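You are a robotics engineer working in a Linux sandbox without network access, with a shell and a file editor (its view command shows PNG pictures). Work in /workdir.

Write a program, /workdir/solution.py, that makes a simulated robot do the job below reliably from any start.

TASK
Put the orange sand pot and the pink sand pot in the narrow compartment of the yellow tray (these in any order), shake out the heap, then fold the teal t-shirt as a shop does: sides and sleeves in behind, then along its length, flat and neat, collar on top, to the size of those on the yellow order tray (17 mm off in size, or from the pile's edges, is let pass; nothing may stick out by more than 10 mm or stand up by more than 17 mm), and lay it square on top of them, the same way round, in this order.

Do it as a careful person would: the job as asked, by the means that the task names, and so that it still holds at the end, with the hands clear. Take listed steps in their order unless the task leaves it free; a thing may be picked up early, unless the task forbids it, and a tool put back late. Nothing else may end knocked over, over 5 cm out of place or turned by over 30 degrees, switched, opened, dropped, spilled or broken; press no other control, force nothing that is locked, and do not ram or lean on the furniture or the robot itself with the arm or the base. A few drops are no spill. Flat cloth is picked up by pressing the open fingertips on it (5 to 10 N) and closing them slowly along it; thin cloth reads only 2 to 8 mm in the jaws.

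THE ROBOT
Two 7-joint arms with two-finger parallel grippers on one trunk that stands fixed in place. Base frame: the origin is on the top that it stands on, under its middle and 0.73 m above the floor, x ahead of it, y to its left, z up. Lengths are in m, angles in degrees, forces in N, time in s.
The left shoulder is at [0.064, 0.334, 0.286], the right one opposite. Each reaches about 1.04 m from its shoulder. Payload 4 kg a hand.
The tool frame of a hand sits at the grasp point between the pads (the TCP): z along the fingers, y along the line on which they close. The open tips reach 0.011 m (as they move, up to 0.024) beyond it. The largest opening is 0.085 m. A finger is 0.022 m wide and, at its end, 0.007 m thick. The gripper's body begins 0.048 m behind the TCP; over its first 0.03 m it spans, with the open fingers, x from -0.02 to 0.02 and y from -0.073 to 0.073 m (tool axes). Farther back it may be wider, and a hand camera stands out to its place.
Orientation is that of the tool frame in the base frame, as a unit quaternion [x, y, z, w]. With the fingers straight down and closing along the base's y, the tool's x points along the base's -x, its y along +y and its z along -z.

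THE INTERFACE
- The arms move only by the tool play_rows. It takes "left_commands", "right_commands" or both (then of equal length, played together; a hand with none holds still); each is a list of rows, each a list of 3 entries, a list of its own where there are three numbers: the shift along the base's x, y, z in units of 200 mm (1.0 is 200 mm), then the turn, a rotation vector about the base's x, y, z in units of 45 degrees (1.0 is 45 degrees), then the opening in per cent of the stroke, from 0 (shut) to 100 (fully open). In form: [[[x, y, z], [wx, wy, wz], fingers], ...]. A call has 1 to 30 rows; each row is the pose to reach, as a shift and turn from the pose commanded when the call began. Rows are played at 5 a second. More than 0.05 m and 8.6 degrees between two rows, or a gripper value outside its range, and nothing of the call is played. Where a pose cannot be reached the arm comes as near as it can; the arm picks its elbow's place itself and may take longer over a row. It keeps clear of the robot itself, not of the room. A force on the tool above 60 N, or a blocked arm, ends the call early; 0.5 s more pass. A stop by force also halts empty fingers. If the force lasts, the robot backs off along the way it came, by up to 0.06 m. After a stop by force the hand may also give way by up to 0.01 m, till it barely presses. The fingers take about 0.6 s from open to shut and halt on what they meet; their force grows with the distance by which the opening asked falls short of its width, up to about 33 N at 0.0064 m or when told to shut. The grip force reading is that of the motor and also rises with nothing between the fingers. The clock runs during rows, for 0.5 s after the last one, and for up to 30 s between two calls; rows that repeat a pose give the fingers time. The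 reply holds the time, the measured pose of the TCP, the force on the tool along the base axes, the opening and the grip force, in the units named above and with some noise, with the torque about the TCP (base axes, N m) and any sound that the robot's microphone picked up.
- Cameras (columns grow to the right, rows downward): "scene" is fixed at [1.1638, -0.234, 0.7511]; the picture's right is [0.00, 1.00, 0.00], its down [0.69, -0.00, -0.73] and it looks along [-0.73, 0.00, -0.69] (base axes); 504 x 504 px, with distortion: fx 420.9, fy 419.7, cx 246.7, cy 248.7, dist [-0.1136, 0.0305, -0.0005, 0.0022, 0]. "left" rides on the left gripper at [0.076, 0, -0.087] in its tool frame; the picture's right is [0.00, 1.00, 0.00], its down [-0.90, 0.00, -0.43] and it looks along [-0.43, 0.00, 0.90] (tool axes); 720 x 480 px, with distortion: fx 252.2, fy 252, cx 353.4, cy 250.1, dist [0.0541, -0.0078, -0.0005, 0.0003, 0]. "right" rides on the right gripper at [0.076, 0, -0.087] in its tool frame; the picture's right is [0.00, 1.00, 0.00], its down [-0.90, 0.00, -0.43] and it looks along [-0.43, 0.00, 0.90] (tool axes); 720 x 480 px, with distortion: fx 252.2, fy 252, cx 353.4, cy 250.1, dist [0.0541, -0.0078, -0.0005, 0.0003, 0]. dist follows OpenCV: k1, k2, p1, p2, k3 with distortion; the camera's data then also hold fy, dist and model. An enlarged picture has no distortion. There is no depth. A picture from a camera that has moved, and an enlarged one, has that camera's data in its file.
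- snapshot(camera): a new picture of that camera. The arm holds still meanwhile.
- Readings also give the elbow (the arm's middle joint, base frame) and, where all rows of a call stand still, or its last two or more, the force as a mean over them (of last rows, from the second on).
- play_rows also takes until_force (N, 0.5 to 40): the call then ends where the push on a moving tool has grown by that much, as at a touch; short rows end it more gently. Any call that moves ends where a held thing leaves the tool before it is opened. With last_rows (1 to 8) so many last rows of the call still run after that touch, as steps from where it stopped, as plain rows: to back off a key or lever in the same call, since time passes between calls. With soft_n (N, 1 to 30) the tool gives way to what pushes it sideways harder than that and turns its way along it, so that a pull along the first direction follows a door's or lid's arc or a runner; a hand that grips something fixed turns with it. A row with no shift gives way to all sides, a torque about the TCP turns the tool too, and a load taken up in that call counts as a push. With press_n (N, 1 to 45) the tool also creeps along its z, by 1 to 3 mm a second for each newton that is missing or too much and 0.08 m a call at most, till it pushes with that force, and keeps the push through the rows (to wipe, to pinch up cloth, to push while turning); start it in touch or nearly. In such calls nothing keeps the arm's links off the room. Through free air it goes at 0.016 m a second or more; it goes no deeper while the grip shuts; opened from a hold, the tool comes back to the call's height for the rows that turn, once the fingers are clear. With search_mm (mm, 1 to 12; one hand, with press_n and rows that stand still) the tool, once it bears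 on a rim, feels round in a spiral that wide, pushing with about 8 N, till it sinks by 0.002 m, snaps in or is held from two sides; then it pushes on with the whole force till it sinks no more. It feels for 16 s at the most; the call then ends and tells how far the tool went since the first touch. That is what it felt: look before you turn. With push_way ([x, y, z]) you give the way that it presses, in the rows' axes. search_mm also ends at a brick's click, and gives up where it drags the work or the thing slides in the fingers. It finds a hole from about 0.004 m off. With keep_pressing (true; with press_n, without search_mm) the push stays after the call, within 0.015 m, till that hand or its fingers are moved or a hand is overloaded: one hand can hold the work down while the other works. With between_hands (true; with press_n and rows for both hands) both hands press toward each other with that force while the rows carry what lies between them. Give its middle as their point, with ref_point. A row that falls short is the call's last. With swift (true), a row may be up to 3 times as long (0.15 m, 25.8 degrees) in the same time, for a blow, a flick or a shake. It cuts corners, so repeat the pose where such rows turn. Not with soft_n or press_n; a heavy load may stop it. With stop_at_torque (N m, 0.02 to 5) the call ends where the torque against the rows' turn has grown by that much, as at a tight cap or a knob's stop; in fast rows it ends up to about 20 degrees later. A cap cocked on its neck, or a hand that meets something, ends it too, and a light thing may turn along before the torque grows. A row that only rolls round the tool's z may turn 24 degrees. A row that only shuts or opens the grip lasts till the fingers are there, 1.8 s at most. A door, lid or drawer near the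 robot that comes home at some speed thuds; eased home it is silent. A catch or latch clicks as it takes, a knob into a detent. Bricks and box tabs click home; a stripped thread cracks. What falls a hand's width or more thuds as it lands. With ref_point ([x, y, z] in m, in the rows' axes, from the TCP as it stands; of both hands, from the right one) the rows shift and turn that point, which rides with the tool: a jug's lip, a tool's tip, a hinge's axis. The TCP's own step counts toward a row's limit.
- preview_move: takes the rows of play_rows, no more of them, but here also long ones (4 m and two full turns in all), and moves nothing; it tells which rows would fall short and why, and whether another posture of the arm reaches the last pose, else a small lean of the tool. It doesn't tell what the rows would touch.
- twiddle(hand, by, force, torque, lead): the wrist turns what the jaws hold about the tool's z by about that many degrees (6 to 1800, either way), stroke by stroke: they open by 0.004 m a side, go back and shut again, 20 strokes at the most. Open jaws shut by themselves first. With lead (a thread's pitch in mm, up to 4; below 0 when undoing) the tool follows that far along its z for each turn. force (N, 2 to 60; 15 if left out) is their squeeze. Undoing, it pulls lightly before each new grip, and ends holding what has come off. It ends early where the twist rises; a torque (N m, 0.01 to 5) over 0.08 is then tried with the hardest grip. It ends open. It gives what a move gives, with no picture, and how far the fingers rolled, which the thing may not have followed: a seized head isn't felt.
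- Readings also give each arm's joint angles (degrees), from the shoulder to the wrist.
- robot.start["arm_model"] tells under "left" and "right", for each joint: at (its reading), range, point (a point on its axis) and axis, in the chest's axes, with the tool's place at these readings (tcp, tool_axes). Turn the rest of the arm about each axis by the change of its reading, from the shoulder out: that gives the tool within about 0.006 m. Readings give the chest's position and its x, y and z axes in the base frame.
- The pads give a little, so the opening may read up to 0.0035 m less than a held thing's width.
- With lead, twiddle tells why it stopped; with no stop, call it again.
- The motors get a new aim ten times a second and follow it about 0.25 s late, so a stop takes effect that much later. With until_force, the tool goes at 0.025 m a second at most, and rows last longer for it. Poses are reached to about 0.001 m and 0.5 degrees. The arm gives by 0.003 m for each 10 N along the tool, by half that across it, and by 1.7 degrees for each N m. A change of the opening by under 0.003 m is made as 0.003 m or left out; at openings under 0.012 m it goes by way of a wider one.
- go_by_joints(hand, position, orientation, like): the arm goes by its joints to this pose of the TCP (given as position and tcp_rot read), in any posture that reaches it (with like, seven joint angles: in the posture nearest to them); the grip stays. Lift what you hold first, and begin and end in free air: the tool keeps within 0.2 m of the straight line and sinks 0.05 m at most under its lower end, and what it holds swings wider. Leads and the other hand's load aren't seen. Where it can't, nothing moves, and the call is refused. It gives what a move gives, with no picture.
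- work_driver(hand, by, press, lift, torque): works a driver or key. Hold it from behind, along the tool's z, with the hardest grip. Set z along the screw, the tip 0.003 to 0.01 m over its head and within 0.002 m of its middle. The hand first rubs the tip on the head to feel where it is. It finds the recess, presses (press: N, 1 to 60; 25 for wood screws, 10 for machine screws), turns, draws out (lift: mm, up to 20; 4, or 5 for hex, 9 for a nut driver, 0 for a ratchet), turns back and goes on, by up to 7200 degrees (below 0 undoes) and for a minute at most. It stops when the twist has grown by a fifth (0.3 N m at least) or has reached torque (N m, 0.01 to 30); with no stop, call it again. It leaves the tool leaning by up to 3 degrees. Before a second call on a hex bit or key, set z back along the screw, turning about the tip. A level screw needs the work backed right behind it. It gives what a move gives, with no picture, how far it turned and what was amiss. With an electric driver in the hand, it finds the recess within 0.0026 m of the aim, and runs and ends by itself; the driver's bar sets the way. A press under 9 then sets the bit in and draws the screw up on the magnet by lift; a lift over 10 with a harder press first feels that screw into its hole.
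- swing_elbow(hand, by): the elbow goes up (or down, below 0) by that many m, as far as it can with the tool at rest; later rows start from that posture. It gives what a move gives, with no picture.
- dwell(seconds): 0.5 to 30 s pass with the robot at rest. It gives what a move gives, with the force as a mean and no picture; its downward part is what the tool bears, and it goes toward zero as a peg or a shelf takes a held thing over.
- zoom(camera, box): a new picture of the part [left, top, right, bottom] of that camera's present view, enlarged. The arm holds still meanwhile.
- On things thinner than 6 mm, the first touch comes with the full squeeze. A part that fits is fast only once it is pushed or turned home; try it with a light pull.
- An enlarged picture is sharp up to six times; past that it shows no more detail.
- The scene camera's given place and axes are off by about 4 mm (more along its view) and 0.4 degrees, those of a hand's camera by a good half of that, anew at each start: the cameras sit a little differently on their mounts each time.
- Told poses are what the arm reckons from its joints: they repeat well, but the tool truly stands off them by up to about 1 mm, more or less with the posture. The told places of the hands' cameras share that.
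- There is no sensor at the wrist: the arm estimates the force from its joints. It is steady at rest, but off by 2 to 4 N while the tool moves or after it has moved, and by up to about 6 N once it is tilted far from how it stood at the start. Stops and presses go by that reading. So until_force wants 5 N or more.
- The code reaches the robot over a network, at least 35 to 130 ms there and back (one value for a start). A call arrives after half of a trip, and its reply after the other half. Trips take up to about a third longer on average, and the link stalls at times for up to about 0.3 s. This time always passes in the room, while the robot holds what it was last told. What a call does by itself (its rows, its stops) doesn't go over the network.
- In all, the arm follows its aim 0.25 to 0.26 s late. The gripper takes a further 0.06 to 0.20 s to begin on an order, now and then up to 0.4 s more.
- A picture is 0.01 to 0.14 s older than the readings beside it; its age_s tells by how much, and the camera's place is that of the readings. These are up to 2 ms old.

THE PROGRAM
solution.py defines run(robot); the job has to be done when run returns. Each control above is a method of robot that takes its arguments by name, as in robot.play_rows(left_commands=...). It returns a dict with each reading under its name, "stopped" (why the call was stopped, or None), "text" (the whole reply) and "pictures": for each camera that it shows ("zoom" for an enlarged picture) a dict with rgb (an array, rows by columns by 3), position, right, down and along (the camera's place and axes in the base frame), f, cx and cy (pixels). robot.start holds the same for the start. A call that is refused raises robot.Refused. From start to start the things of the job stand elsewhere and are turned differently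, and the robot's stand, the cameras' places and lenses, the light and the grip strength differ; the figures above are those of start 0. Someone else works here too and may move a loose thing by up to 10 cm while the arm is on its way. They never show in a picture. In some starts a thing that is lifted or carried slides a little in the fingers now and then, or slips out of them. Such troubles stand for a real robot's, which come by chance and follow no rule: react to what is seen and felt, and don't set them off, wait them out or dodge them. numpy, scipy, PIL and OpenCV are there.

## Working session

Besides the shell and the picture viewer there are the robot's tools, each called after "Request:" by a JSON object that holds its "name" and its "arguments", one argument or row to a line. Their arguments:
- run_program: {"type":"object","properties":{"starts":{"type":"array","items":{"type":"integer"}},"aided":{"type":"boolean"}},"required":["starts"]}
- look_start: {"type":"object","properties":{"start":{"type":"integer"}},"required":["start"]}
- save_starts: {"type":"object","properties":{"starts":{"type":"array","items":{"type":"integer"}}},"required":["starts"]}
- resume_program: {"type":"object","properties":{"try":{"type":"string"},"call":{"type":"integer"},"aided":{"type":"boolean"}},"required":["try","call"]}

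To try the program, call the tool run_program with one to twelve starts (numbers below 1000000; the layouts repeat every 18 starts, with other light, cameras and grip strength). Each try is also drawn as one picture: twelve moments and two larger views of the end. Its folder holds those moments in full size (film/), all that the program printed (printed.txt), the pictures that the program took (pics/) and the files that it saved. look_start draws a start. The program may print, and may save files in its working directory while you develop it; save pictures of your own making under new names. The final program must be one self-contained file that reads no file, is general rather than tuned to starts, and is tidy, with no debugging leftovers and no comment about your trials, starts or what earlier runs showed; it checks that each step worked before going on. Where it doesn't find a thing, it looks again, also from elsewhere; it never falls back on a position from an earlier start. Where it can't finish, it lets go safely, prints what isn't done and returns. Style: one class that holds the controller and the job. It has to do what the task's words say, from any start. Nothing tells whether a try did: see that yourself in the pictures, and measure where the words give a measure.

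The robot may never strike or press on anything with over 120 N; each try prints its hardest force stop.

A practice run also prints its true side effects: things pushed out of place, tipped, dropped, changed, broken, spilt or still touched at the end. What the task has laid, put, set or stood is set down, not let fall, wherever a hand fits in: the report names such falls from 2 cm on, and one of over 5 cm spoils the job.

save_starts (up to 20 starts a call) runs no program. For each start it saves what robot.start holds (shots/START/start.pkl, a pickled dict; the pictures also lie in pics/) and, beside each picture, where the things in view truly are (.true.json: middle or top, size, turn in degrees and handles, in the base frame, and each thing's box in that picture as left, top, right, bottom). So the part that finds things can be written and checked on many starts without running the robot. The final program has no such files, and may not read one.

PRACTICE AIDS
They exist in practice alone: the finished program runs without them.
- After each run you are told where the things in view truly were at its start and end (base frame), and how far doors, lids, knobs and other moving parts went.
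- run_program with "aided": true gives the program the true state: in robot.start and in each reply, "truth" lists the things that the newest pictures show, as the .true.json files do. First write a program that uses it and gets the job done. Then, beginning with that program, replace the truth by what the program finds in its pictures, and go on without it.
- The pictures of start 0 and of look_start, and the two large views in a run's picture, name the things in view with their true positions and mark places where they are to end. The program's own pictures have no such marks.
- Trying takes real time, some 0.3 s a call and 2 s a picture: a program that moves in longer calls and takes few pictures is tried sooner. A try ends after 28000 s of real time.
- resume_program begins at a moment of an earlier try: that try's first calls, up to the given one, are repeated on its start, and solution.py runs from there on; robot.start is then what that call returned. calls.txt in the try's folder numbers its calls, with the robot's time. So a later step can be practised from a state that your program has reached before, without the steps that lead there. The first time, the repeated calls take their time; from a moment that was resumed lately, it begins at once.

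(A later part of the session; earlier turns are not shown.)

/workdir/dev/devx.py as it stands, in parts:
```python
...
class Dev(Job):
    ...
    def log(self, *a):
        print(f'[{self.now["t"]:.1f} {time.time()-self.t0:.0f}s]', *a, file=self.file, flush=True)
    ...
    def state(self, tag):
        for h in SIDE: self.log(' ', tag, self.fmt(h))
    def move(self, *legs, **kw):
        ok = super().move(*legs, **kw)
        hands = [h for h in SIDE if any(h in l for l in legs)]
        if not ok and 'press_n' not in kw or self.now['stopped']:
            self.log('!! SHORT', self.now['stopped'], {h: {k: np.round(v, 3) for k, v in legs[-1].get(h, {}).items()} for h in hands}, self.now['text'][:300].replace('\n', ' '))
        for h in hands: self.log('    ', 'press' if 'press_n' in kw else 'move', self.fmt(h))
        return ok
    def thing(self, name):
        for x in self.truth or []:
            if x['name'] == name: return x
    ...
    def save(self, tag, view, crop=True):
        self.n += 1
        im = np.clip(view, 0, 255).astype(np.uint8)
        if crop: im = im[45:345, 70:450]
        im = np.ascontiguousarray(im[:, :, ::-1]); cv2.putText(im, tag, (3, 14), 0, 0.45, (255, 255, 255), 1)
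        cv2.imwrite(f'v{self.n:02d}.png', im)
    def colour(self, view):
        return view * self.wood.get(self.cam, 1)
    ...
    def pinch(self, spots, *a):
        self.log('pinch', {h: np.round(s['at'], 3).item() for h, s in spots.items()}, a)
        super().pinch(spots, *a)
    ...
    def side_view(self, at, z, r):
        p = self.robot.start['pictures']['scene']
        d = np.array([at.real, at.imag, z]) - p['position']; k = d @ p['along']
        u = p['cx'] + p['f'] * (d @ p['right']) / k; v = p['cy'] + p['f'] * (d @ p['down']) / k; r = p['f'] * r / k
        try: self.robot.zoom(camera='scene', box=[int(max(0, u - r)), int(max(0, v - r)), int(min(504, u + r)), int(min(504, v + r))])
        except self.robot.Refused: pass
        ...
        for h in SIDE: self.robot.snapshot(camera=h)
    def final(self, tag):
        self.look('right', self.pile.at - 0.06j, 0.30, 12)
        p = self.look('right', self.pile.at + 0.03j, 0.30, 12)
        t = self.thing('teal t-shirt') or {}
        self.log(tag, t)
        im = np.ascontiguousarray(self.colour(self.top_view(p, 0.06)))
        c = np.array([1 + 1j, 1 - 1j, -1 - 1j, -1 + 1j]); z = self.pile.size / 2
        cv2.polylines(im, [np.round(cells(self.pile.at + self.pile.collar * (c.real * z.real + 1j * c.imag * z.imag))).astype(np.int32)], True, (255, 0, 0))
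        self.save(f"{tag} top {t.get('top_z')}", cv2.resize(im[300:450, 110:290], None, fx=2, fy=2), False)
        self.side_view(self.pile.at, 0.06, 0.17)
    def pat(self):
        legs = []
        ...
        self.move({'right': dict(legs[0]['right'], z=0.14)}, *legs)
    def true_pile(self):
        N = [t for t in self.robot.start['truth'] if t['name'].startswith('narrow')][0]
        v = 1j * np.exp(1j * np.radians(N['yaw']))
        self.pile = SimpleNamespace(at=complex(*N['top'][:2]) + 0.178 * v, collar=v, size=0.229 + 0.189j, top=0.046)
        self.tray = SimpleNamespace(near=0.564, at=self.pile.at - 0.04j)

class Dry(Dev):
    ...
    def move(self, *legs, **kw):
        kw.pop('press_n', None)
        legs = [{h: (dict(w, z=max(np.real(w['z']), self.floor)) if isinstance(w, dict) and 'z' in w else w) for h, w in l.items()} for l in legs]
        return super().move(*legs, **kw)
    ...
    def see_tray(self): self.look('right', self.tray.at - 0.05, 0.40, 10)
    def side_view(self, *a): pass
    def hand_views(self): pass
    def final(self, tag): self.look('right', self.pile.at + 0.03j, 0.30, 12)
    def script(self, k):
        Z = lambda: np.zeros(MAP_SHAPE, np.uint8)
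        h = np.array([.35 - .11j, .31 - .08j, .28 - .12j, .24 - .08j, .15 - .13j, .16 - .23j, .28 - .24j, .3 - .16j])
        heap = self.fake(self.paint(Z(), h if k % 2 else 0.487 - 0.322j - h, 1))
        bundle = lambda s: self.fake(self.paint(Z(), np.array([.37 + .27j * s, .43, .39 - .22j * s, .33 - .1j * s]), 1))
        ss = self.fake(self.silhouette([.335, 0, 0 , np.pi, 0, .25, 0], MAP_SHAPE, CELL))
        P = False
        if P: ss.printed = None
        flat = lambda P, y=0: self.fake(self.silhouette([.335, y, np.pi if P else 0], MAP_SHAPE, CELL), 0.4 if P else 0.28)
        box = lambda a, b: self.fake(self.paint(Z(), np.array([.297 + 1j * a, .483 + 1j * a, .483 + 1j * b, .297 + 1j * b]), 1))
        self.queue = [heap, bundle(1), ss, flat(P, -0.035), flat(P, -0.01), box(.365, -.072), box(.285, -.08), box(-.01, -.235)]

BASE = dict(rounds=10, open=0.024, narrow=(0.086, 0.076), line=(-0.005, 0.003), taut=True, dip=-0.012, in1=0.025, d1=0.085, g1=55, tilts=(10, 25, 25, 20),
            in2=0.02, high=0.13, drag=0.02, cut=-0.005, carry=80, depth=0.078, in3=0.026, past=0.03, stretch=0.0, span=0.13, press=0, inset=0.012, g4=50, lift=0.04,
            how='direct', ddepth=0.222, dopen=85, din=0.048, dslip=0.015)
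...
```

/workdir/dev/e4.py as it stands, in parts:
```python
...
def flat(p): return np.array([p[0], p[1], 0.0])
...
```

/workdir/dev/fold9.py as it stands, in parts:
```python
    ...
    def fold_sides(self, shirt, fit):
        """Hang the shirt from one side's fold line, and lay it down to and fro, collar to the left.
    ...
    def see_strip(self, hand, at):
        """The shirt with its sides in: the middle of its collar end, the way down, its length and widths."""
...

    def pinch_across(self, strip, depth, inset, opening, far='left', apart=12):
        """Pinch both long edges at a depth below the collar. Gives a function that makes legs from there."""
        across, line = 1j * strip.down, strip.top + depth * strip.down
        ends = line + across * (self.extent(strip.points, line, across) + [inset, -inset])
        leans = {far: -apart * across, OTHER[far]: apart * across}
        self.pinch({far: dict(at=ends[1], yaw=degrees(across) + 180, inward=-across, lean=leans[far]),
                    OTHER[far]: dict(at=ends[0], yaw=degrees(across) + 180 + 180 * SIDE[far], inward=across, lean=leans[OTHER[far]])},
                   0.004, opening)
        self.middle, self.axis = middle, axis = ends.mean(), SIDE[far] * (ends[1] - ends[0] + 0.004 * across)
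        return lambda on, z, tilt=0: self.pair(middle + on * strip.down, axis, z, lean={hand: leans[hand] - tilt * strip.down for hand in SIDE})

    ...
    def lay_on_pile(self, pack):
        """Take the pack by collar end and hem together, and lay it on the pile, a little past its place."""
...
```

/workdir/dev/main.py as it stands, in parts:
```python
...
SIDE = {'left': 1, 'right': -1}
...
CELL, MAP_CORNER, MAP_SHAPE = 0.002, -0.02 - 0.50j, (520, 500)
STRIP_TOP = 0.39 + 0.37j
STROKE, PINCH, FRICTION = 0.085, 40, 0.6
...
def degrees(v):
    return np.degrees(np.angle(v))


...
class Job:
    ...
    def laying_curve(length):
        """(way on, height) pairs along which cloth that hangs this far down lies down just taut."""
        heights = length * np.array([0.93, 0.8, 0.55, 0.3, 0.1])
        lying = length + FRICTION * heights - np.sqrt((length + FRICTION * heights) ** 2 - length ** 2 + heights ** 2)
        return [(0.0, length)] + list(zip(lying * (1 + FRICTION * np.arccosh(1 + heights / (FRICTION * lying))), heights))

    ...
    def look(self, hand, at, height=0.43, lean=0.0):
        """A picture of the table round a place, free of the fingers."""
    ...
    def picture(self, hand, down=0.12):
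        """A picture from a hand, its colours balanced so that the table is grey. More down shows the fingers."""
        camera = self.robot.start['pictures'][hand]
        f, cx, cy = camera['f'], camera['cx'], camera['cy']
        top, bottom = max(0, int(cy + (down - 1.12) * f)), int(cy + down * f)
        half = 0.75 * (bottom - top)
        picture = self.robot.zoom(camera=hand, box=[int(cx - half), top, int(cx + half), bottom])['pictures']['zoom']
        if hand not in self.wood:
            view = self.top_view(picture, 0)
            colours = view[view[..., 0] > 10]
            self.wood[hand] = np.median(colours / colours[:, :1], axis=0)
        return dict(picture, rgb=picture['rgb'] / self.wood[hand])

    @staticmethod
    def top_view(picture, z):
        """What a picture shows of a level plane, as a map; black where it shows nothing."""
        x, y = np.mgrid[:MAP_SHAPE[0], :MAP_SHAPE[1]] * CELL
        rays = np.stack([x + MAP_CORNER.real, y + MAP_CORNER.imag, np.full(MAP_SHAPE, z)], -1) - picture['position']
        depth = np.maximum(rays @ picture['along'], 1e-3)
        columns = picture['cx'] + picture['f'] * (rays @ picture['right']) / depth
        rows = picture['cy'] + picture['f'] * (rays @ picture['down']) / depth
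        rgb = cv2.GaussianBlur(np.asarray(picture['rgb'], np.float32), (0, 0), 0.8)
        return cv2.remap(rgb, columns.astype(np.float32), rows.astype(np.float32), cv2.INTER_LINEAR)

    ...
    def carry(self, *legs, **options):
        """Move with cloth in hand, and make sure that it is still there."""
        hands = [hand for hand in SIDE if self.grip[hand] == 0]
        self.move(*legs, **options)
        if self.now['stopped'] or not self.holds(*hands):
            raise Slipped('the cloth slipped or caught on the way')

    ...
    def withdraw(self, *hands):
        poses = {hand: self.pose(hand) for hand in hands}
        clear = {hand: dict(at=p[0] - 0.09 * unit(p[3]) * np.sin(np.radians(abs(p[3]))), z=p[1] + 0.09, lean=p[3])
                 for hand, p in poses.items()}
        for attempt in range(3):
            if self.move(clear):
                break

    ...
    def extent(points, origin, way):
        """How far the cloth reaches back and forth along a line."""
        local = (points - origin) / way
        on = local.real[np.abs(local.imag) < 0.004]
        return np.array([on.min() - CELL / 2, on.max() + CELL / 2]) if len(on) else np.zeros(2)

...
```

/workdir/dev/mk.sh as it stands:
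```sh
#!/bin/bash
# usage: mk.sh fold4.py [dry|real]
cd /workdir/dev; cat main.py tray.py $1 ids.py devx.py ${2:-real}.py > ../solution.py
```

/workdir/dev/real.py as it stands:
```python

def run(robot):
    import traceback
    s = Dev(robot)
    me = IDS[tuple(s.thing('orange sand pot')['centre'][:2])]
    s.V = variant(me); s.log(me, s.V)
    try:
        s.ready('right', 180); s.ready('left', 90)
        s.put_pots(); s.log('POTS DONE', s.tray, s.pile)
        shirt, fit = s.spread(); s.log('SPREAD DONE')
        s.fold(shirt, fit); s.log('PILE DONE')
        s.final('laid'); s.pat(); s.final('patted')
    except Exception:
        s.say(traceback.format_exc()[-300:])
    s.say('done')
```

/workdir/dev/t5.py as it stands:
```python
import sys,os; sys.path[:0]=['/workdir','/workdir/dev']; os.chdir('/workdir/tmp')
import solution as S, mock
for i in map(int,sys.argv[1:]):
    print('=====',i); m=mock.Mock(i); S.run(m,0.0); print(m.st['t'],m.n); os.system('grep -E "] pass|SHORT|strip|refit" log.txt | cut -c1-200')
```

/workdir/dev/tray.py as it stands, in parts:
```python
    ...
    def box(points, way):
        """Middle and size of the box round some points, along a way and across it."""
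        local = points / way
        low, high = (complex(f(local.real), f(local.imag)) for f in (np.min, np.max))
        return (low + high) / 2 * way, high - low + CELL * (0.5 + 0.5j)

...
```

View /tmp/m.png

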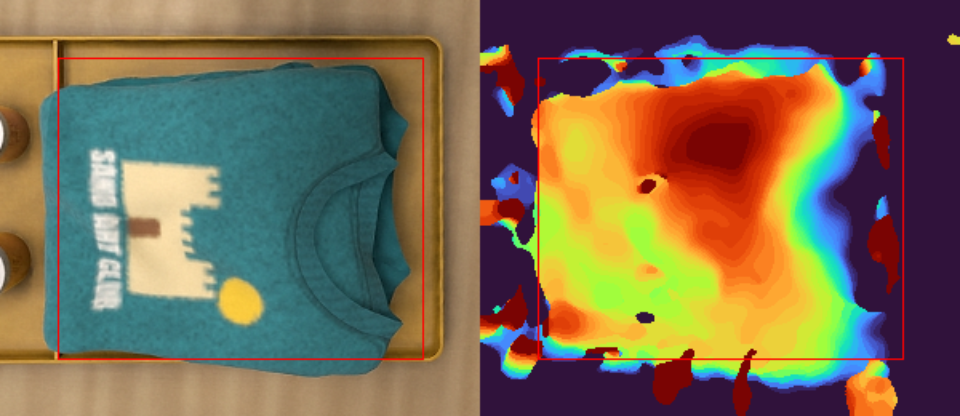

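```bash
cd /workdir/dev; cat > ns.py <<'E'
import sys,re,glob,numpy as np
for run in sys.argv[1].split(','):
  for D in sorted(glob.glob(f'/workdir/runs/{run}_start*'),key=lambda d:int(d.split('start')[1])):
    L=open(D+'/log.txt').read().split('\n')
    V=eval(L[0][L[0].index('{'):]); t=None
    for l in L:
        if '] truth' in l: t=eval(l[l.index('{'):l.rindex('}')+1])
        if '] strip' in l:
            m=re.search(r'strip \((.*?)\) (\S+) len (\S+) widths (.*)',l); top=complex(m[1]); d=np.exp(1j*np.radians(float(m[2]))); w=eval(m[4])
            q=[(complex(*p[:2])-top)/d for p in t['own_corners']+[t['neck']]]
            print(D[14:].ljust(12),V['narrow'],V['line'],f"L {m[3]} W {w[1]*1e3:.0f} {w[6]*1e3:.0f} {w[-1]*1e3:.0f} top {t['top_z']} neck {q[4].imag*1e3:.0f} hem {q[0].imag*1e3:.0f} {q[1].imag*1e3:.0f} sl {q[2].imag*1e3:.0f} {q[3].imag*1e3:.0f}")
            break
E
python3 ns.py 016,019 | sort -k2,5
```

```text
016_start1   (0.058, 0.074) (0.008, 0.006) L 0.432 W 178 174 190 top 0.032 neck 3 hem -63 65 sl -45 52
016_start3   (0.058, 0.074) (0.008, 0.006) L 0.445 W 172 176 188 top 0.025 neck -7 hem -46 51 sl -45 65
016_start5   (0.058, 0.074) (0.008, 0.006) L 0.438 W 170 174 170 top 0.026 neck 0 hem -63 30 sl -57 54
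016_start8   (0.058, 0.074) (0.008, 0.006) L 0.438 W 174 178 180 top 0.024 neck -3 hem -41 59 sl -52 60
019_start0   (0.064, 0.076) (0.005, 0.0) L 0.43 W 174 180 172 top 0.028 neck 7 hem -41 47 sl -42 41
019_start1   (0.064, 0.076) (0.005, 0.0) L 0.44 W 166 174 152 top 0.024 neck -7 hem -38 44 sl -52 66
019_start2   (0.064, 0.076) (0.005, 0.0) L 0.432 W 160 148 154 top 0.042 neck 5 hem -80 29 sl -31 33
019_start3   (0.064, 0.076) (0.005, 0.0) L 0.438 W 172 172 172 top 0.029 neck 4 hem -49 40 sl -48 57
019_start4   (0.064, 0.076) (0.005, 0.0) L 0.445 W 166 168 176 top 0.024 neck -10 hem -38 45 sl -51 74
019_start5   (0.064, 0.076) (0.005, 0.0) L 0.443 W 174 174 180 top 0.025 neck -7 hem -62 45 sl -38 63
019_start6   (0.064, 0.076) (0.005, 0.0) L 0.441 W 174 176 154 top 0.024 neck -9 hem -61 22 sl -35 60
019_start7   (0.064, 0.076) (0.005, 0.0) L 0.443 W 170 172 172 top 0.028 neck -4 hem -67 35 sl -32 67
019_start8   (0.064, 0.076) (0.005, 0.0) L 0.443 W 168 168 174 top 0.03 neck -5 hem -43 24 sl -40 62
016_start0   (0.066, 0.078) (0.004, 0.003) L 0.441 W 164 166 178 top 0.025 neck -9 hem -39 47 sl -35 68
016_start2   (0.066, 0.078) (0.004, 0.003) L 0.435 W 164 168 154 top 0.028 neck -7 hem -59 20 sl -15 75
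016_start4   (0.066, 0.078) (0.004, 0.003) L 0.442 W 178 186 168 top 0.024 neck 1 hem -13 27 sl -35 51
016_start6   (0.066, 0.078) (0.004, 0.003) L 0.44 W 168 170 166 top 0.027 neck -1 hem -55 37 sl -55 66
016_start7   (0.066, 0.078) (0.004, 0.003) L 0.443 W 168 170 154 top 0.029 neck 23 hem -67 10 sl -56 56
016_start11  (0.058, 0.074) (0.008, 0.006) L 0.431 W 168 168 164 top 0.031 neck -11 hem -58 68 sl -48 65
016_start16  (0.058, 0.074) (0.008, 0.006) L 0.441 W 178 178 164 top 0.032 neck 15 hem -31 58 sl -25 55
019_start11  (0.064, 0.076) (0.005, 0.0) L 0.437 W 172 164 176 top 0.03 neck -3 hem -56 41 sl -45 56
019_start14  (0.064, 0.076) (0.005, 0.0) L 0.441 W 168 172 170 top 0.027 neck -2 hem -49 42 sl -37 59
019_start16  (0.064, 0.076) (0.005, 0.0) L 0.441 W 164 162 158 top 0.028 neck 10 hem -34 26 sl -39 79
016_start14  (0.066, 0.078) (0.004, 0.003) L 0.437 W 170 170 182 top 0.028 neck -1 hem -50 40 sl -33 46
```

```bash
cd /workdir/dev; python3 - <<'E'
import cv2,glob,numpy as np,re
rows=[]
for run,k in [('016',7),('016',16),('019',16),('016',11),('016',0),('019',2),('016',14),('019',4)]:
    D=f'/workdir/runs/{run}_start{k}'; L=open(D+'/log.txt').read().split('\n')
    n=0
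    for l in L:
        if '] strip' in l: break
        if '] fit' in l: n+=1
    fs=sorted(glob.glob(D+'/v*.png'))
    # find the first strip picture: the one after the last fit picture
    idx=len(fs)-5 
    rows.append(np.hstack([cv2.resize(cv2.imread(f),None,fx=1.25,fy=1.25) for f in fs[idx-1:idx+1]]) if all(cv2.imread(f).shape==(300,380,3) for f in fs[idx-1:idx+1]) else np.zeros((375,950,3),'B'))
cv2.imwrite('/tmp/m.png',np.vstack([np.hstack(rows[i:i+2]) for i in range(0,8,2)]))
E
```

```text
(no output)
```

View /tmp/m.png

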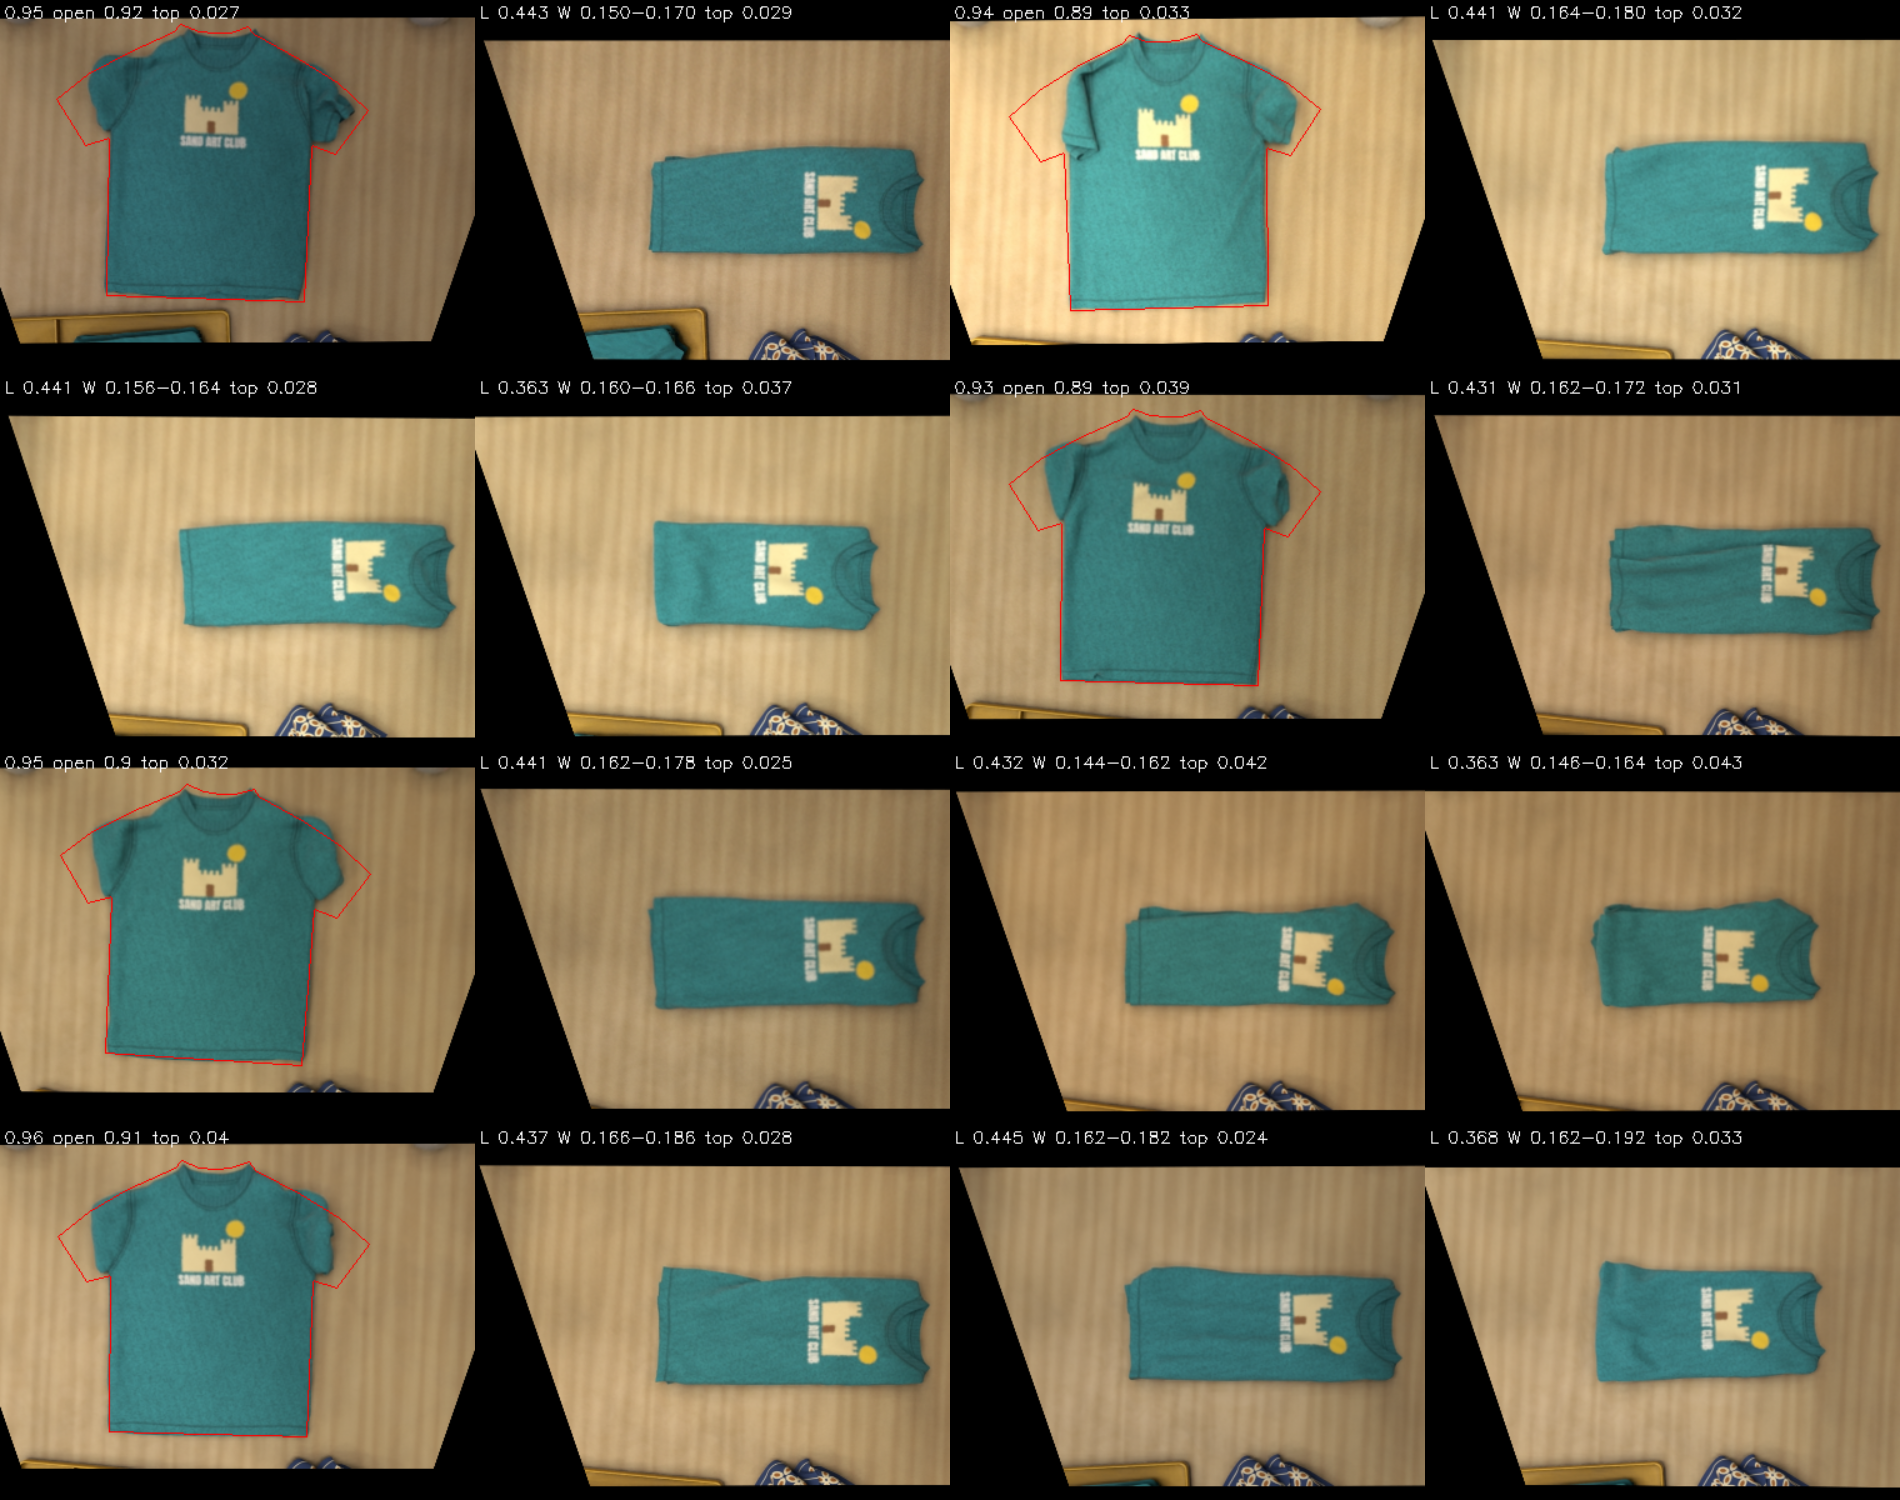

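```bash
cd /workdir/dev; python3 - <<'E'
s=open('fold9.py').read()
a=s[:s.index('    def pinch_across')]
new='''    def lay_on_pile(self, strip):
        """Lift the strip by its fold line, and lay both halves on the pile together, their ends first.

        The pinches are wide and well in from the edges, so that they hold the sides shut while it hangs.
        """
        V = self.V
        depth, opening, way, top = V['depth'], V['opening'], self.pile.collar, self.pile.top
        free, line = depth - opening / 100 * STROKE / 2, strip.top + depth * strip.down
        ends = self.extent(strip.points, line, 1j * strip.down) + [V['inset'], -V['inset']]
        middle, span, up = line + 1j * strip.down * ends.mean(), np.ptp(ends), -strip.down

        def leg(at, z, way, leans, **more):
            return {hand: dict(at=at + 0.5j * side * span * way, z=z, yaw=degrees(way) - 90 * side, lean=-1j * way * lean,
                               inward=-1j * side * way, **more) for (hand, side), lean in zip(SIDE.items(), leans)}
        self.pinch(leg(middle, 0, up, (17, -10)), 0.004, opening)
        self.state('strip held')
        span += V['stretch']
        self.carry(leg(middle, 0.1, up, (18 - 10j, -8 + 5j)), leg(middle, top + free + 0.04, up, (22 - 15j, -6 + 8j)), step=0.03)
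        self.side_view(middle, 0.15, 0.18)
        touch, slip = self.pile.at + way * (depth / 2 + V['past'] + V['slip']), V['slip']
        self.carry(leg(touch + 0.01 * way, top + free + 0.03, way, (26 - 18j, 12j)), rest=2, step=0.03)
        self.side_view(touch, 0.15, 0.18)
        end, leans = touch - way * (free + slip), (28 - 12j, 20j)
        self.carry(*[leg(touch - way * (on + slip * min(1, 3 * on / free)), top + 0.008 + z, way, (26 - 16j, 15j))
                     for on, z in self.laying_curve(free)[:-1]], leg(end, top + 0.022, way, leans), step=0.03)
        self.state('on pile')
        self.move(leg(end - 0.012 * way, top + 0.022, way, leans, grip=45), step=0.004)
        self.move(leg(end - 0.05 * way, top + 0.03, way, leans), step=0.015)
        self.withdraw(*SIDE)

    def survey(self):
        """Heights over the pile, from three pictures. Rows run across the pile, columns toward its collar."""
        local = np.arange(-0.16, 0.16, 0.001) + 1j * np.arange(-0.14, 0.14, 0.001)[:, None]
        spots = self.pile.at + self.pile.collar * local
        pictures = [self.look('right', self.pile.at + shift, 0.30, 12) for shift in (-0.06, -0.055j, 0.035j)]
        levels, costs = np.arange(0, 0.12, 0.0015), []
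        for z in levels:
            grains = []
            for picture in pictures:
                grey = np.log(self.top_view(picture, z, spots).sum(-1) + 10)
                grain = grey - cv2.GaussianBlur(grey, (0, 0), 4)
                grains.append(grain / np.sqrt(cv2.GaussianBlur(grain ** 2, (0, 0), 4) + 1e-6))
            costs.append(cv2.GaussianBlur(np.var(grains, axis=0), (0, 0), 4))
        heights = cv2.medianBlur(np.argmin(costs, axis=0).astype(np.uint8), 11) * levels[1]
        return SimpleNamespace(local=local, heights=heights, view=self.top_view(pictures[-1], 0.06, spots))

    def pat(self, spots, z=0.055):
        legs = []
        for spot in spots:
            at = self.pile.at + self.pile.collar * spot
            legs += [{'right': dict(at=at, z=0.10, yaw=degrees(self.pile.collar) + 90, grip=28)}, {'right': dict(z=z)}, {'right': dict(z=0.10)}]
        self.move({'right': dict(legs[0]['right'], z=0.14)}, *legs)

    def humps(self, survey, count):
        heights, spots = survey.heights * (np.abs(survey.local.real) < 0.1) * (np.abs(survey.local.imag) < 0.08), []
        heights = cv2.GaussianBlur(heights, (0, 0), 4)
        for _ in range(count):
            spots.append(survey.local.flat[heights.argmax()])
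            heights[np.abs(survey.local - spots[-1]) < 0.02] = 0
        return spots

    def stroke(self, z):
        legs, way = [], self.pile.collar
        for b in (-0.055, 0.055):
            legs += [{'right': dict(at=self.pile.at + way * complex(a, b), z=h, yaw=degrees(way) + 180, grip=28, step=0.02)}
                     for a, h in ((-0.07, 0.11), (-0.06, z), (0.08, z), (0.09, 0.11))]
        self.move({'right': dict(legs[0]['right'], z=0.14)})
        self.move(*legs, step=0.025)

    def fold(self, shirt, fit):
        self.fold_sides(shirt, fit)
        self.see_tray()
        strip = self.see_strip('right', STRIP_TOP - 0.22j)
        self.side_view(strip.top + strip.down * 0.22, 0.01, 0.24)
        self.lay_on_pile(strip)
        self.log('PILE DONE')
        self.final('laid')
        self.pat([complex(a, b) for b in (-0.066, -0.022, 0.022, 0.066) for a in (-0.075, -0.02, 0.025, 0.07)])
        survey = self.final('patted')
        if self.V['stroke']:
            self.stroke(self.V['stroke'])
        else:
            self.pat(self.humps(survey, 8) * 2, 0.053)
        self.final('again')
'''
open('fold10.py','w').write(a+new)
m=open('main.py').read()
old=m[m.index("    def top_view(picture, z):"):m.index("        depth = np.maximum(rays")]
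m=m.replace(old,'''    def top_view(picture, z, spots=MAP):
        """What a picture shows of a level plane, as a map; black where it shows nothing."""
        rays = np.stack([spots.real, spots.imag, np.full(spots.shape, z)], -1) - picture['position']
''')
m=m.replace("STRIP_TOP = 0.39 + 0.37j","MAP = MAP_CORNER + CELL * (np.arange(MAP_SHAPE[0])[:, None] + 1j * np.arange(MAP_SHAPE[1]))\nSTRIP_TOP = 0.39 + 0.24j")
m=m.replace("""        rgb = cv2.GaussianBlur(np.asarray(picture['rgb'], np.float32), (0, 0), 0.8)
        return cv2.remap(rgb, columns""","""        return cv2.remap(picture['rgb'], columns""")
m=m.replace("""['pictures']['zoom']
        if hand not""","""['pictures']['zoom']
        picture = dict(picture, rgb=cv2.GaussianBlur(np.asarray(picture['rgb'], np.float32), (0, 0), 0.8))
        if hand not""")
open('main.py','w').write(m)
d=open('devx.py').read()
i=d.index("    def final(self, tag):"); j=d.index("    def true_pile")
d=d[:i]+'''    def final(self, tag):
        s = self.survey()
        t = self.thing('teal t-shirt') or {}
        self.log(tag, t)
        im = np.ascontiguousarray(np.clip(self.colour(s.view), 0, 255).astype(np.uint8))
        hm = np.ascontiguousarray(cv2.applyColorMap(np.clip((s.heights - 0.046) / 0.04 * 255, 0, 255).astype('B'), cv2.COLORMAP_TURBO)[:, :, ::-1])
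        for i in (im, hm): cv2.rectangle(i, (160 - 114, 140 - 94), (160 + 114, 140 + 94), (255, 0, 0), 1)
        self.save(f"{tag} top {t.get('top_z')} med {np.median(s.heights[60:220, 60:240]):.3f}", np.hstack([im, hm]), False)
        if tag != 'patted': self.side_view(self.pile.at, 0.06, 0.17)
        return s
'''+d[j:]
d=d.replace("    def final(self, tag): self.look('right', self.pile.at + 0.03j, 0.30, 12)\n","""    def final(self, tag):
        for shift in (-0.06, -0.055j, 0.035j): self.look('right', self.pile.at + shift, 0.30, 12)
    def humps(self, *a): return [0.08 + 0.07j, -0.09 - 0.07j, 0.08 - 0.07j]
""").replace("box(.365, -.072), box(.285, -.08), box(-.01, -.235)]","box(.235, -.205)]")
i=d.index('BASE = dict(')
d=d[:i]+'''BASE = dict(rounds=10, open=0.024, narrow=(0.058, 0.070), line=(0.008, 0.006), taut=True, dip=-0.012,
            depth=0.228, opening=85, inset=0.048, stretch=0.0, slip=0.015, past=0.008, stroke=0)
ORDER = [n % 18 for n in range(100, 112)]
def variant(me):
    i = ORDER.index(me) if me in ORDER else me % 12
    V = dict(BASE)
    V['narrow'], V['line'] = [((0.058, 0.070), (0.008, 0.006)), ((0.052, 0.064), (0.011, 0.009))][i % 2]
    V['inset'] = [0.045, 0.055][i // 2 % 2]
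    V['opening'] = [70, 85, 100][i // 4]
    V['slip'] = [0.015, 0.03, 0.045][i % 3]
    V['stroke'] = [0, 0.066, 0, 0.070][(i + i // 4) % 4]
    return V
'''
open('devx.py','w').write(d)
r=open('real.py').read()
r=r.replace("""        s.fold(shirt, fit); s.log('PILE DONE')
        s.final('laid'); s.pat(); s.final('patted')
""","        s.fold(shirt, fit)\n")
open('real.py','w').write(r)
E
grep -n "self.wood\[hand\]" main.py; ./mk.sh fold10.py dry; python3 t5.py 0 1 2 3 4 5 6 7 8 9 10 11 12 13 14 15 16 17 2>&1 | grep -v "'wall'\|] strip\|] pass\|^done\|^1[0-9][0-9]\.\|strip held"
```

```text
242:            self.wood[hand] = np.median(colours / colours[:, :1], axis=0)
243:        return dict(picture, rgb=picture['rgb'] / self.wood[hand])
===== 0
  !! 84 ['final', 'look'] {'q7left': (array([0.4  , 0.34 , 0.224]), 170)}
  !! 87 ['final', 'look'] {'q7left': (array([0.4  , 0.34 , 0.224]), 170)}
  !! 90 ['final', 'look'] {'q7left': (array([0.4  , 0.34 , 0.224]), 170)}
  !! 96 ['final', 'look'] {'q7left': (array([0.4  , 0.34 , 0.224]), 170)}
  !! 99 ['final', 'look'] {'q7left': (array([0.4  , 0.34 , 0.224]), 170)}
  !! 102 ['final', 'look'] {'q7left': (array([0.4  , 0.34 , 0.224]), 170)}
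  !! 107 ['final', 'look'] {'q7left': (array([0.4  , 0.34 , 0.224]), 170)}
  !! 110 ['final', 'look'] {'q7left': (array([0.4  , 0.34 , 0.224]), 170)}
  !! 113 ['final', 'look'] {'q7left': (array([0.4  , 0.34 , 0.224]), 170)}
===== 1
  !! 84 ['final', 'look'] {'q7left': (array([0.4  , 0.34 , 0.224]), 170)}
  !! 87 ['final', 'look'] {'q7left': (array([0.4  , 0.34 , 0.224]), 170)}
  !! 90 ['final', 'look'] {'q7left': (array([0.4  , 0.34 , 0.224]), 170)}
  !! 96 ['final', 'look'] {'q7left': (array([0.4  , 0.34 , 0.224]), 170)}
  !! 99 ['final', 'look'] {'q7left': (array([0.4  , 0.34 , 0.224]), 170)}
  !! 102 ['final', 'look'] {'q7left': (array([0.4  , 0.34 , 0.224]), 170)}
  !! 107 ['final', 'look'] {'q7left': (array([0.4  , 0.34 , 0.224]), 170)}
  !! 110 ['final', 'look'] {'q7left': (array([0.4  , 0.34 , 0.224]), 170)}
  !! 113 ['final', 'look'] {'q7left': (array([0.4  , 0.34 , 0.224]), 170)}
===== 2
  !! 79 ['lay_on_pile', 'carry'] {'arms': (0.02, (25, 16), array([0.69, 0.11, 0.36]), array([0.77, 0.01, 0.36]))}
  !! 80 ['lay_on_pile', 'carry'] {'arms': (0.025, (25, 16), array([0.69, 0.1 , 0.34]), array([0.77, 0.  , 0.33]))}
  !! 84 ['final', 'look'] {'q7left': (array([0.4  , 0.34 , 0.224]), 170)}
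  !! 87 ['final', 'look'] {'q7left': (array([0.4  , 0.34 , 0.224]), 170)}
  !! 90 ['final', 'look'] {'q7left': (array([0.4  , 0.34 , 0.224]), 170)}
  !! 96 ['final', 'look'] {'q7left': (array([0.4  , 0.34 , 0.224]), 170)}
  !! 99 ['final', 'look'] {'q7left': (array([0.4  , 0.34 , 0.224]), 170)}
  !! 102 ['final', 'look'] {'q7left': (array([0.4  , 0.34 , 0.224]), 170)}
  !! 107 ['final', 'look'] {'q7left': (array([0.4  , 0.34 , 0.224]), 170)}
  !! 110 ['final', 'look'] {'q7left': (array([0.4  , 0.34 , 0.224]), 170)}
  !! 113 ['final', 'look'] {'q7left': (array([0.4  , 0.34 , 0.224]), 170)}
===== 3
  !! 84 ['final', 'look'] {'q7left': (array([0.4  , 0.34 , 0.224]), 170)}
  !! 87 ['final', 'look'] {'q7left': (array([0.4  , 0.34 , 0.224]), 170)}
  !! 90 ['final', 'look'] {'q7left': (array([0.4  , 0.34 , 0.224]), 170)}
  !! 96 ['final', 'look'] {'q7left': (array([0.4  , 0.34 , 0.224]), 170)}
  !! 99 ['final', 'look'] {'q7left': (array([0.4  , 0.34 , 0.224]), 170)}
  !! 102 ['final', 'look'] {'q7left': (array([0.4  , 0.34 , 0.224]), 170)}
  !! 107 ['final', 'look'] {'q7left': (array([0.4  , 0.34 , 0.224]), 170)}
  !! 110 ['final', 'look'] {'q7left': (array([0.4  , 0.34 , 0.224]), 170)}
  !! 113 ['final', 'look'] {'q7left': (array([0.4  , 0.34 , 0.224]), 170)}
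===== 4
  !! 84 ['final', 'look'] {'q7left': (array([0.4  , 0.34 , 0.224]), 170)}
  !! 87 ['final', 'look'] {'q7left': (array([0.4  , 0.34 , 0.224]), 170)}
  !! 90 ['final', 'look'] {'q7left': (array([0.4  , 0.34 , 0.224]), 170)}
  !! 96 ['final', 'look'] {'q7left': (array([0.4  , 0.34 , 0.224]), 170)}
  !! 99 ['final', 'look'] {'q7left': (array([0.4  , 0.34 , 0.224]), 170)}
  !! 102 ['final', 'look'] {'q7left': (array([0.4  , 0.34 , 0.224]), 170)}
  !! 107 ['final', 'look'] {'q7left': (array([0.4  , 0.34 , 0.224]), 170)}
  !! 110 ['final', 'look'] {'q7left': (array([0.4  , 0.34 , 0.224]), 170)}
  !! 113 ['final', 'look'] {'q7left': (array([0.4  , 0.34 , 0.224]), 170)}
===== 5
  !! 84 ['final', 'look'] {'q7left': (array([0.4  , 0.34 , 0.224]), 170)}
  !! 87 ['final', 'look'] {'q7left': (array([0.4  , 0.34 , 0.224]), 170)}
  !! 90 ['final', 'look'] {'q7left': (array([0.4  , 0.34 , 0.224]), 170)}
  !! 96 ['final', 'look'] {'q7left': (array([0.4  , 0.34 , 0.224]), 170)}
  !! 99 ['final', 'look'] {'q7left': (array([0.4  , 0.34 , 0.224]), 170)}
  !! 102 ['final', 'look'] {'q7left': (array([0.4  , 0.34 , 0.224]), 170)}
  !! 107 ['final', 'look'] {'q7left': (array([0.4  , 0.34 , 0.224]), 170)}
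  !! 110 ['final', 'look'] {'q7left': (array([0.4  , 0.34 , 0.224]), 170)}
  !! 113 ['final', 'look'] {'q7left': (array([0.4  , 0.34 , 0.224]), 170)}
===== 6
  !! 79 ['lay_on_pile', 'carry'] {'arms': (0.015, (25, 16), array([0.68, 0.08, 0.36]), array([ 0.77, -0.  ,  0.36]))}
  !! 80 ['lay_on_pile', 'carry'] {'arms': (0.019, (25, 16), array([0.68, 0.07, 0.34]), array([ 0.77, -0.01,  0.34]))}
  !! 84 ['final', 'look'] {'q7left': (array([0.4  , 0.34 , 0.224]), 170)}
  !! 87 ['final', 'look'] {'q7left': (array([0.4  , 0.34 , 0.224]), 170)}
  !! 90 ['final', 'look'] {'q7left': (array([0.4  , 0.34 , 0.224]), 170)}
  !! 96 ['final', 'look'] {'q7left': (array([0.4  , 0.34 , 0.224]), 170)}
  !! 99 ['final', 'look'] {'q7left': (array([0.4  , 0.34 , 0.224]), 170)}
  !! 102 ['final', 'look'] {'q7left': (array([0.4  , 0.34 , 0.224]), 170)}
  !! 107 ['final', 'look'] {'q7left': (array([0.4  , 0.34 , 0.224]), 170)}
  !! 110 ['final', 'look'] {'q7left': (array([0.4  , 0.34 , 0.224]), 170)}
  !! 113 ['final', 'look'] {'q7left': (array([0.4  , 0.34 , 0.224]), 170)}
===== 7
  !! 84 ['final', 'look'] {'q7left': (array([0.4  , 0.34 , 0.224]), 170)}
  !! 87 ['final', 'look'] {'q7left': (array([0.4  , 0.34 , 0.224]), 170)}
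  !! 90 ['final', 'look'] {'q7left': (array([0.4  , 0.34 , 0.224]), 170)}
  !! 96 ['final', 'look'] {'q7left': (array([0.4  , 0.34 , 0.224]), 170)}
  !! 99 ['final', 'look'] {'q7left': (array([0.4  , 0.34 , 0.224]), 170)}
  !! 102 ['final', 'look'] {'q7left': (array([0.4  , 0.34 , 0.224]), 170)}
  !! 107 ['final', 'look'] {'q7left': (array([0.4  , 0.34 , 0.224]), 170)}
  !! 110 ['final', 'look'] {'q7left': (array([0.4  , 0.34 , 0.224]), 170)}
  !! 113 ['final', 'look'] {'q7left': (array([0.4  , 0.34 , 0.224]), 170)}
===== 8
  !! 84 ['final', 'look'] {'q7left': (array([0.4  , 0.34 , 0.224]), 170)}
  !! 87 ['final', 'look'] {'q7left': (array([0.4  , 0.34 , 0.224]), 170)}
  !! 90 ['final', 'look'] {'q7left': (array([0.4  , 0.34 , 0.224]), 170)}
  !! 96 ['final', 'look'] {'q7left': (array([0.4  , 0.34 , 0.224]), 170)}
  !! 99 ['final', 'look'] {'q7left': (array([0.4  , 0.34 , 0.224]), 170)}
  !! 102 ['final', 'look'] {'q7left': (array([0.4  , 0.34 , 0.224]), 170)}
  !! 107 ['final', 'look'] {'q7left': (array([0.4  , 0.34 , 0.224]), 170)}
  !! 110 ['final', 'look'] {'q7left': (array([0.4  , 0.34 , 0.224]), 170)}
  !! 113 ['final', 'look'] {'q7left': (array([0.4  , 0.34 , 0.224]), 170)}
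===== 9
  !! 84 ['final', 'look'] {'q7left': (array([0.4  , 0.34 , 0.224]), 170)}
  !! 87 ['final', 'look'] {'q7left': (array([0.4  , 0.34 , 0.224]), 170)}
  !! 90 ['final', 'look'] {'q7left': (array([0.4  , 0.34 , 0.224]), 170)}
  !! 96 ['final', 'look'] {'q7left': (array([0.4  , 0.34 , 0.224]), 170)}
  !! 99 ['final', 'look'] {'q7left': (array([0.4  , 0.34 , 0.224]), 170)}
  !! 102 ['final', 'look'] {'q7left': (array([0.4  , 0.34 , 0.224]), 170)}
  !! 107 ['final', 'look'] {'q7left': (array([0.4  , 0.34 , 0.224]), 170)}
  !! 110 ['final', 'look'] {'q7left': (array([0.4  , 0.34 , 0.224]), 170)}
  !! 113 ['final', 'look'] {'q7left': (array([0.4  , 0.34 , 0.224]), 170)}
===== 10
  !! 84 ['final', 'look'] {'q7left': (array([0.4  , 0.34 , 0.224]), 170)}
  !! 87 ['final', 'look'] {'q7left': (array([0.4  , 0.34 , 0.224]), 170)}
  !! 90 ['final', 'look'] {'q7left': (array([0.4  , 0.34 , 0.224]), 170)}
  !! 96 ['final', 'look'] {'q7left': (array([0.4  , 0.34 , 0.224]), 170)}
  !! 99 ['final', 'look'] {'q7left': (array([0.4  , 0.34 , 0.224]), 170)}
  !! 102 ['final', 'look'] {'q7left': (array([0.4  , 0.34 , 0.224]), 170)}
  !! 107 ['final', 'look'] {'q7left': (array([0.4  , 0.34 , 0.224]), 170)}
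  !! 110 ['final', 'look'] {'q7left': (array([0.4  , 0.34 , 0.224]), 170)}
  !! 113 ['final', 'look'] {'q7left': (array([0.4  , 0.34 , 0.224]), 170)}
===== 11
  !! 84 ['final', 'look'] {'q7left': (array([0.4  , 0.34 , 0.224]), 170)}
  !! 87 ['final', 'look'] {'q7left': (array([0.4  , 0.34 , 0.224]), 170)}
  !! 90 ['final', 'look'] {'q7left': (array([0.4  , 0.34 , 0.224]), 170)}
  !! 96 ['final', 'look'] {'q7left': (array([0.4  , 0.34 , 0.224]), 170)}
  !! 99 ['final', 'look'] {'q7left': (array([0.4  , 0.34 , 0.224]), 170)}
  !! 102 ['final', 'look'] {'q7left': (array([0.4  , 0.34 , 0.224]), 170)}
  !! 107 ['final', 'look'] {'q7left': (array([0.4  , 0.34 , 0.224]), 170)}
  !! 110 ['final', 'look'] {'q7left': (array([0.4  , 0.34 , 0.224]), 170)}
  !! 113 ['final', 'look'] {'q7left': (array([0.4  , 0.34 , 0.224]), 170)}
===== 12
  !! 84 ['final', 'look'] {'q7left': (array([0.4  , 0.34 , 0.224]), 170)}
  !! 87 ['final', 'look'] {'q7left': (array([0.4  , 0.34 , 0.224]), 170)}
  !! 90 ['final', 'look'] {'q7left': (array([0.4  , 0.34 , 0.224]), 170)}
  !! 96 ['final', 'look'] {'q7left': (array([0.4  , 0.34 , 0.224]), 170)}
  !! 99 ['final', 'look'] {'q7left': (array([0.4  , 0.34 , 0.224]), 170)}
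  !! 102 ['final', 'look'] {'q7left': (array([0.4  , 0.34 , 0.224]), 170)}
  !! 107 ['final', 'look'] {'q7left': (array([0.4  , 0.34 , 0.224]), 170)}
  !! 110 ['final', 'look'] {'q7left': (array([0.4  , 0.34 , 0.224]), 170)}
  !! 113 ['final', 'look'] {'q7left': (array([0.4  , 0.34 , 0.224]), 170)}
===== 13
  !! 79 ['lay_on_pile', 'carry'] {'arms': (0.021, (25, 16), array([0.69, 0.08, 0.37]), array([ 0.77, -0.01,  0.37]))}
  !! 84 ['final', 'look'] {'q7left': (array([0.4  , 0.34 , 0.224]), 170)}
  !! 87 ['final', 'look'] {'q7left': (array([0.4  , 0.34 , 0.224]), 170)}
  !! 90 ['final', 'look'] {'q7left': (array([0.4  , 0.34 , 0.224]), 170)}
  !! 96 ['final', 'look'] {'q7left': (array([0.4  , 0.34 , 0.224]), 170)}
  !! 99 ['final', 'look'] {'q7left': (array([0.4  , 0.34 , 0.224]), 170)}
  !! 102 ['final', 'look'] {'q7left': (array([0.4  , 0.34 , 0.224]), 170)}
  !! 107 ['final', 'look'] {'q7left': (array([0.4  , 0.34 , 0.224]), 170)}
  !! 110 ['final', 'look'] {'q7left': (array([0.4  , 0.34 , 0.224]), 170)}
  !! 113 ['final', 'look'] {'q7left': (array([0.4  , 0.34 , 0.224]), 170)}
===== 14
  !! 84 ['final', 'look'] {'q7left': (array([0.4  , 0.34 , 0.224]), 170)}
  !! 87 ['final', 'look'] {'q7left': (array([0.4  , 0.34 , 0.224]), 170)}
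  !! 90 ['final', 'look'] {'q7left': (array([0.4  , 0.34 , 0.224]), 170)}
  !! 96 ['final', 'look'] {'q7left': (array([0.4  , 0.34 , 0.224]), 170)}
  !! 99 ['final', 'look'] {'q7left': (array([0.4  , 0.34 , 0.224]), 170)}
  !! 102 ['final', 'look'] {'q7left': (array([0.4  , 0.34 , 0.224]), 170)}
  !! 107 ['final', 'look'] {'q7left': (array([0.4  , 0.34 , 0.224]), 170)}
  !! 110 ['final', 'look'] {'q7left': (array([0.4  , 0.34 , 0.224]), 170)}
  !! 113 ['final', 'look'] {'q7left': (array([0.4  , 0.34 , 0.224]), 170)}
===== 15
  !! 84 ['final', 'look'] {'q7left': (array([0.4  , 0.34 , 0.224]), 170)}
  !! 87 ['final', 'look'] {'q7left': (array([0.4  , 0.34 , 0.224]), 170)}
  !! 90 ['final', 'look'] {'q7left': (array([0.4  , 0.34 , 0.224]), 170)}
  !! 96 ['final', 'look'] {'q7left': (array([0.4  , 0.34 , 0.224]), 170)}
  !! 99 ['final', 'look'] {'q7left': (array([0.4  , 0.34 , 0.224]), 170)}
  !! 102 ['final', 'look'] {'q7left': (array([0.4  , 0.34 , 0.224]), 170)}
  !! 107 ['final', 'look'] {'q7left': (array([0.4  , 0.34 , 0.224]), 170)}
  !! 110 ['final', 'look'] {'q7left': (array([0.4  , 0.34 , 0.224]), 170)}
  !! 113 ['final', 'look'] {'q7left': (array([0.4  , 0.34 , 0.224]), 170)}
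===== 16
  !! 79 ['lay_on_pile', 'carry'] {'arms': (0.024, (25, 16), array([0.66, 0.08, 0.36]), array([ 0.75, -0.01,  0.37]))}
  !! 84 ['final', 'look'] {'q7left': (array([0.4  , 0.34 , 0.224]), 170)}
  !! 87 ['final', 'look'] {'q7left': (array([0.4  , 0.34 , 0.224]), 170)}
  !! 90 ['final', 'look'] {'q7left': (array([0.4  , 0.34 , 0.224]), 170)}
  !! 96 ['final', 'look'] {'q7left': (array([0.4  , 0.34 , 0.224]), 170)}
  !! 99 ['final', 'look'] {'q7left': (array([0.4  , 0.34 , 0.224]), 170)}
  !! 102 ['final', 'look'] {'q7left': (array([0.4  , 0.34 , 0.224]), 170)}
  !! 107 ['final', 'look'] {'q7left': (array([0.4  , 0.34 , 0.224]), 170)}
  !! 110 ['final', 'look'] {'q7left': (array([0.4  , 0.34 , 0.224]), 170)}
  !! 113 ['final', 'look'] {'q7left': (array([0.4  , 0.34 , 0.224]), 170)}
===== 17
  !! 79 ['lay_on_pile', 'carry'] {'arms': (0.02, (25, 16), array([0.69, 0.07, 0.36]), array([ 0.77, -0.02,  0.36]))}
  !! 80 ['lay_on_pile', 'carry'] {'arms': (0.025, (25, 16), array([0.69, 0.06, 0.34]), array([ 0.77, -0.03,  0.34]))}
  !! 84 ['final', 'look'] {'q7left': (array([0.4  , 0.34 , 0.224]), 170)}
  !! 87 ['final', 'look'] {'q7left': (array([0.4  , 0.34 , 0.224]), 170)}
  !! 90 ['final', 'look'] {'q7left': (array([0.4  , 0.34 , 0.224]), 170)}
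  !! 96 ['final', 'look'] {'q7left': (array([0.4  , 0.34 , 0.224]), 170)}
  !! 99 ['final', 'look'] {'q7left': (array([0.4  , 0.34 , 0.224]), 170)}
  !! 102 ['final', 'look'] {'q7left': (array([0.4  , 0.34 , 0.224]), 170)}
  !! 107 ['final', 'look'] {'q7left': (array([0.4  , 0.34 , 0.224]), 170)}
  !! 110 ['final', 'look'] {'q7left': (array([0.4  , 0.34 , 0.224]), 170)}
  !! 113 ['final', 'look'] {'q7left': (array([0.4  , 0.34 , 0.224]), 170)}
```

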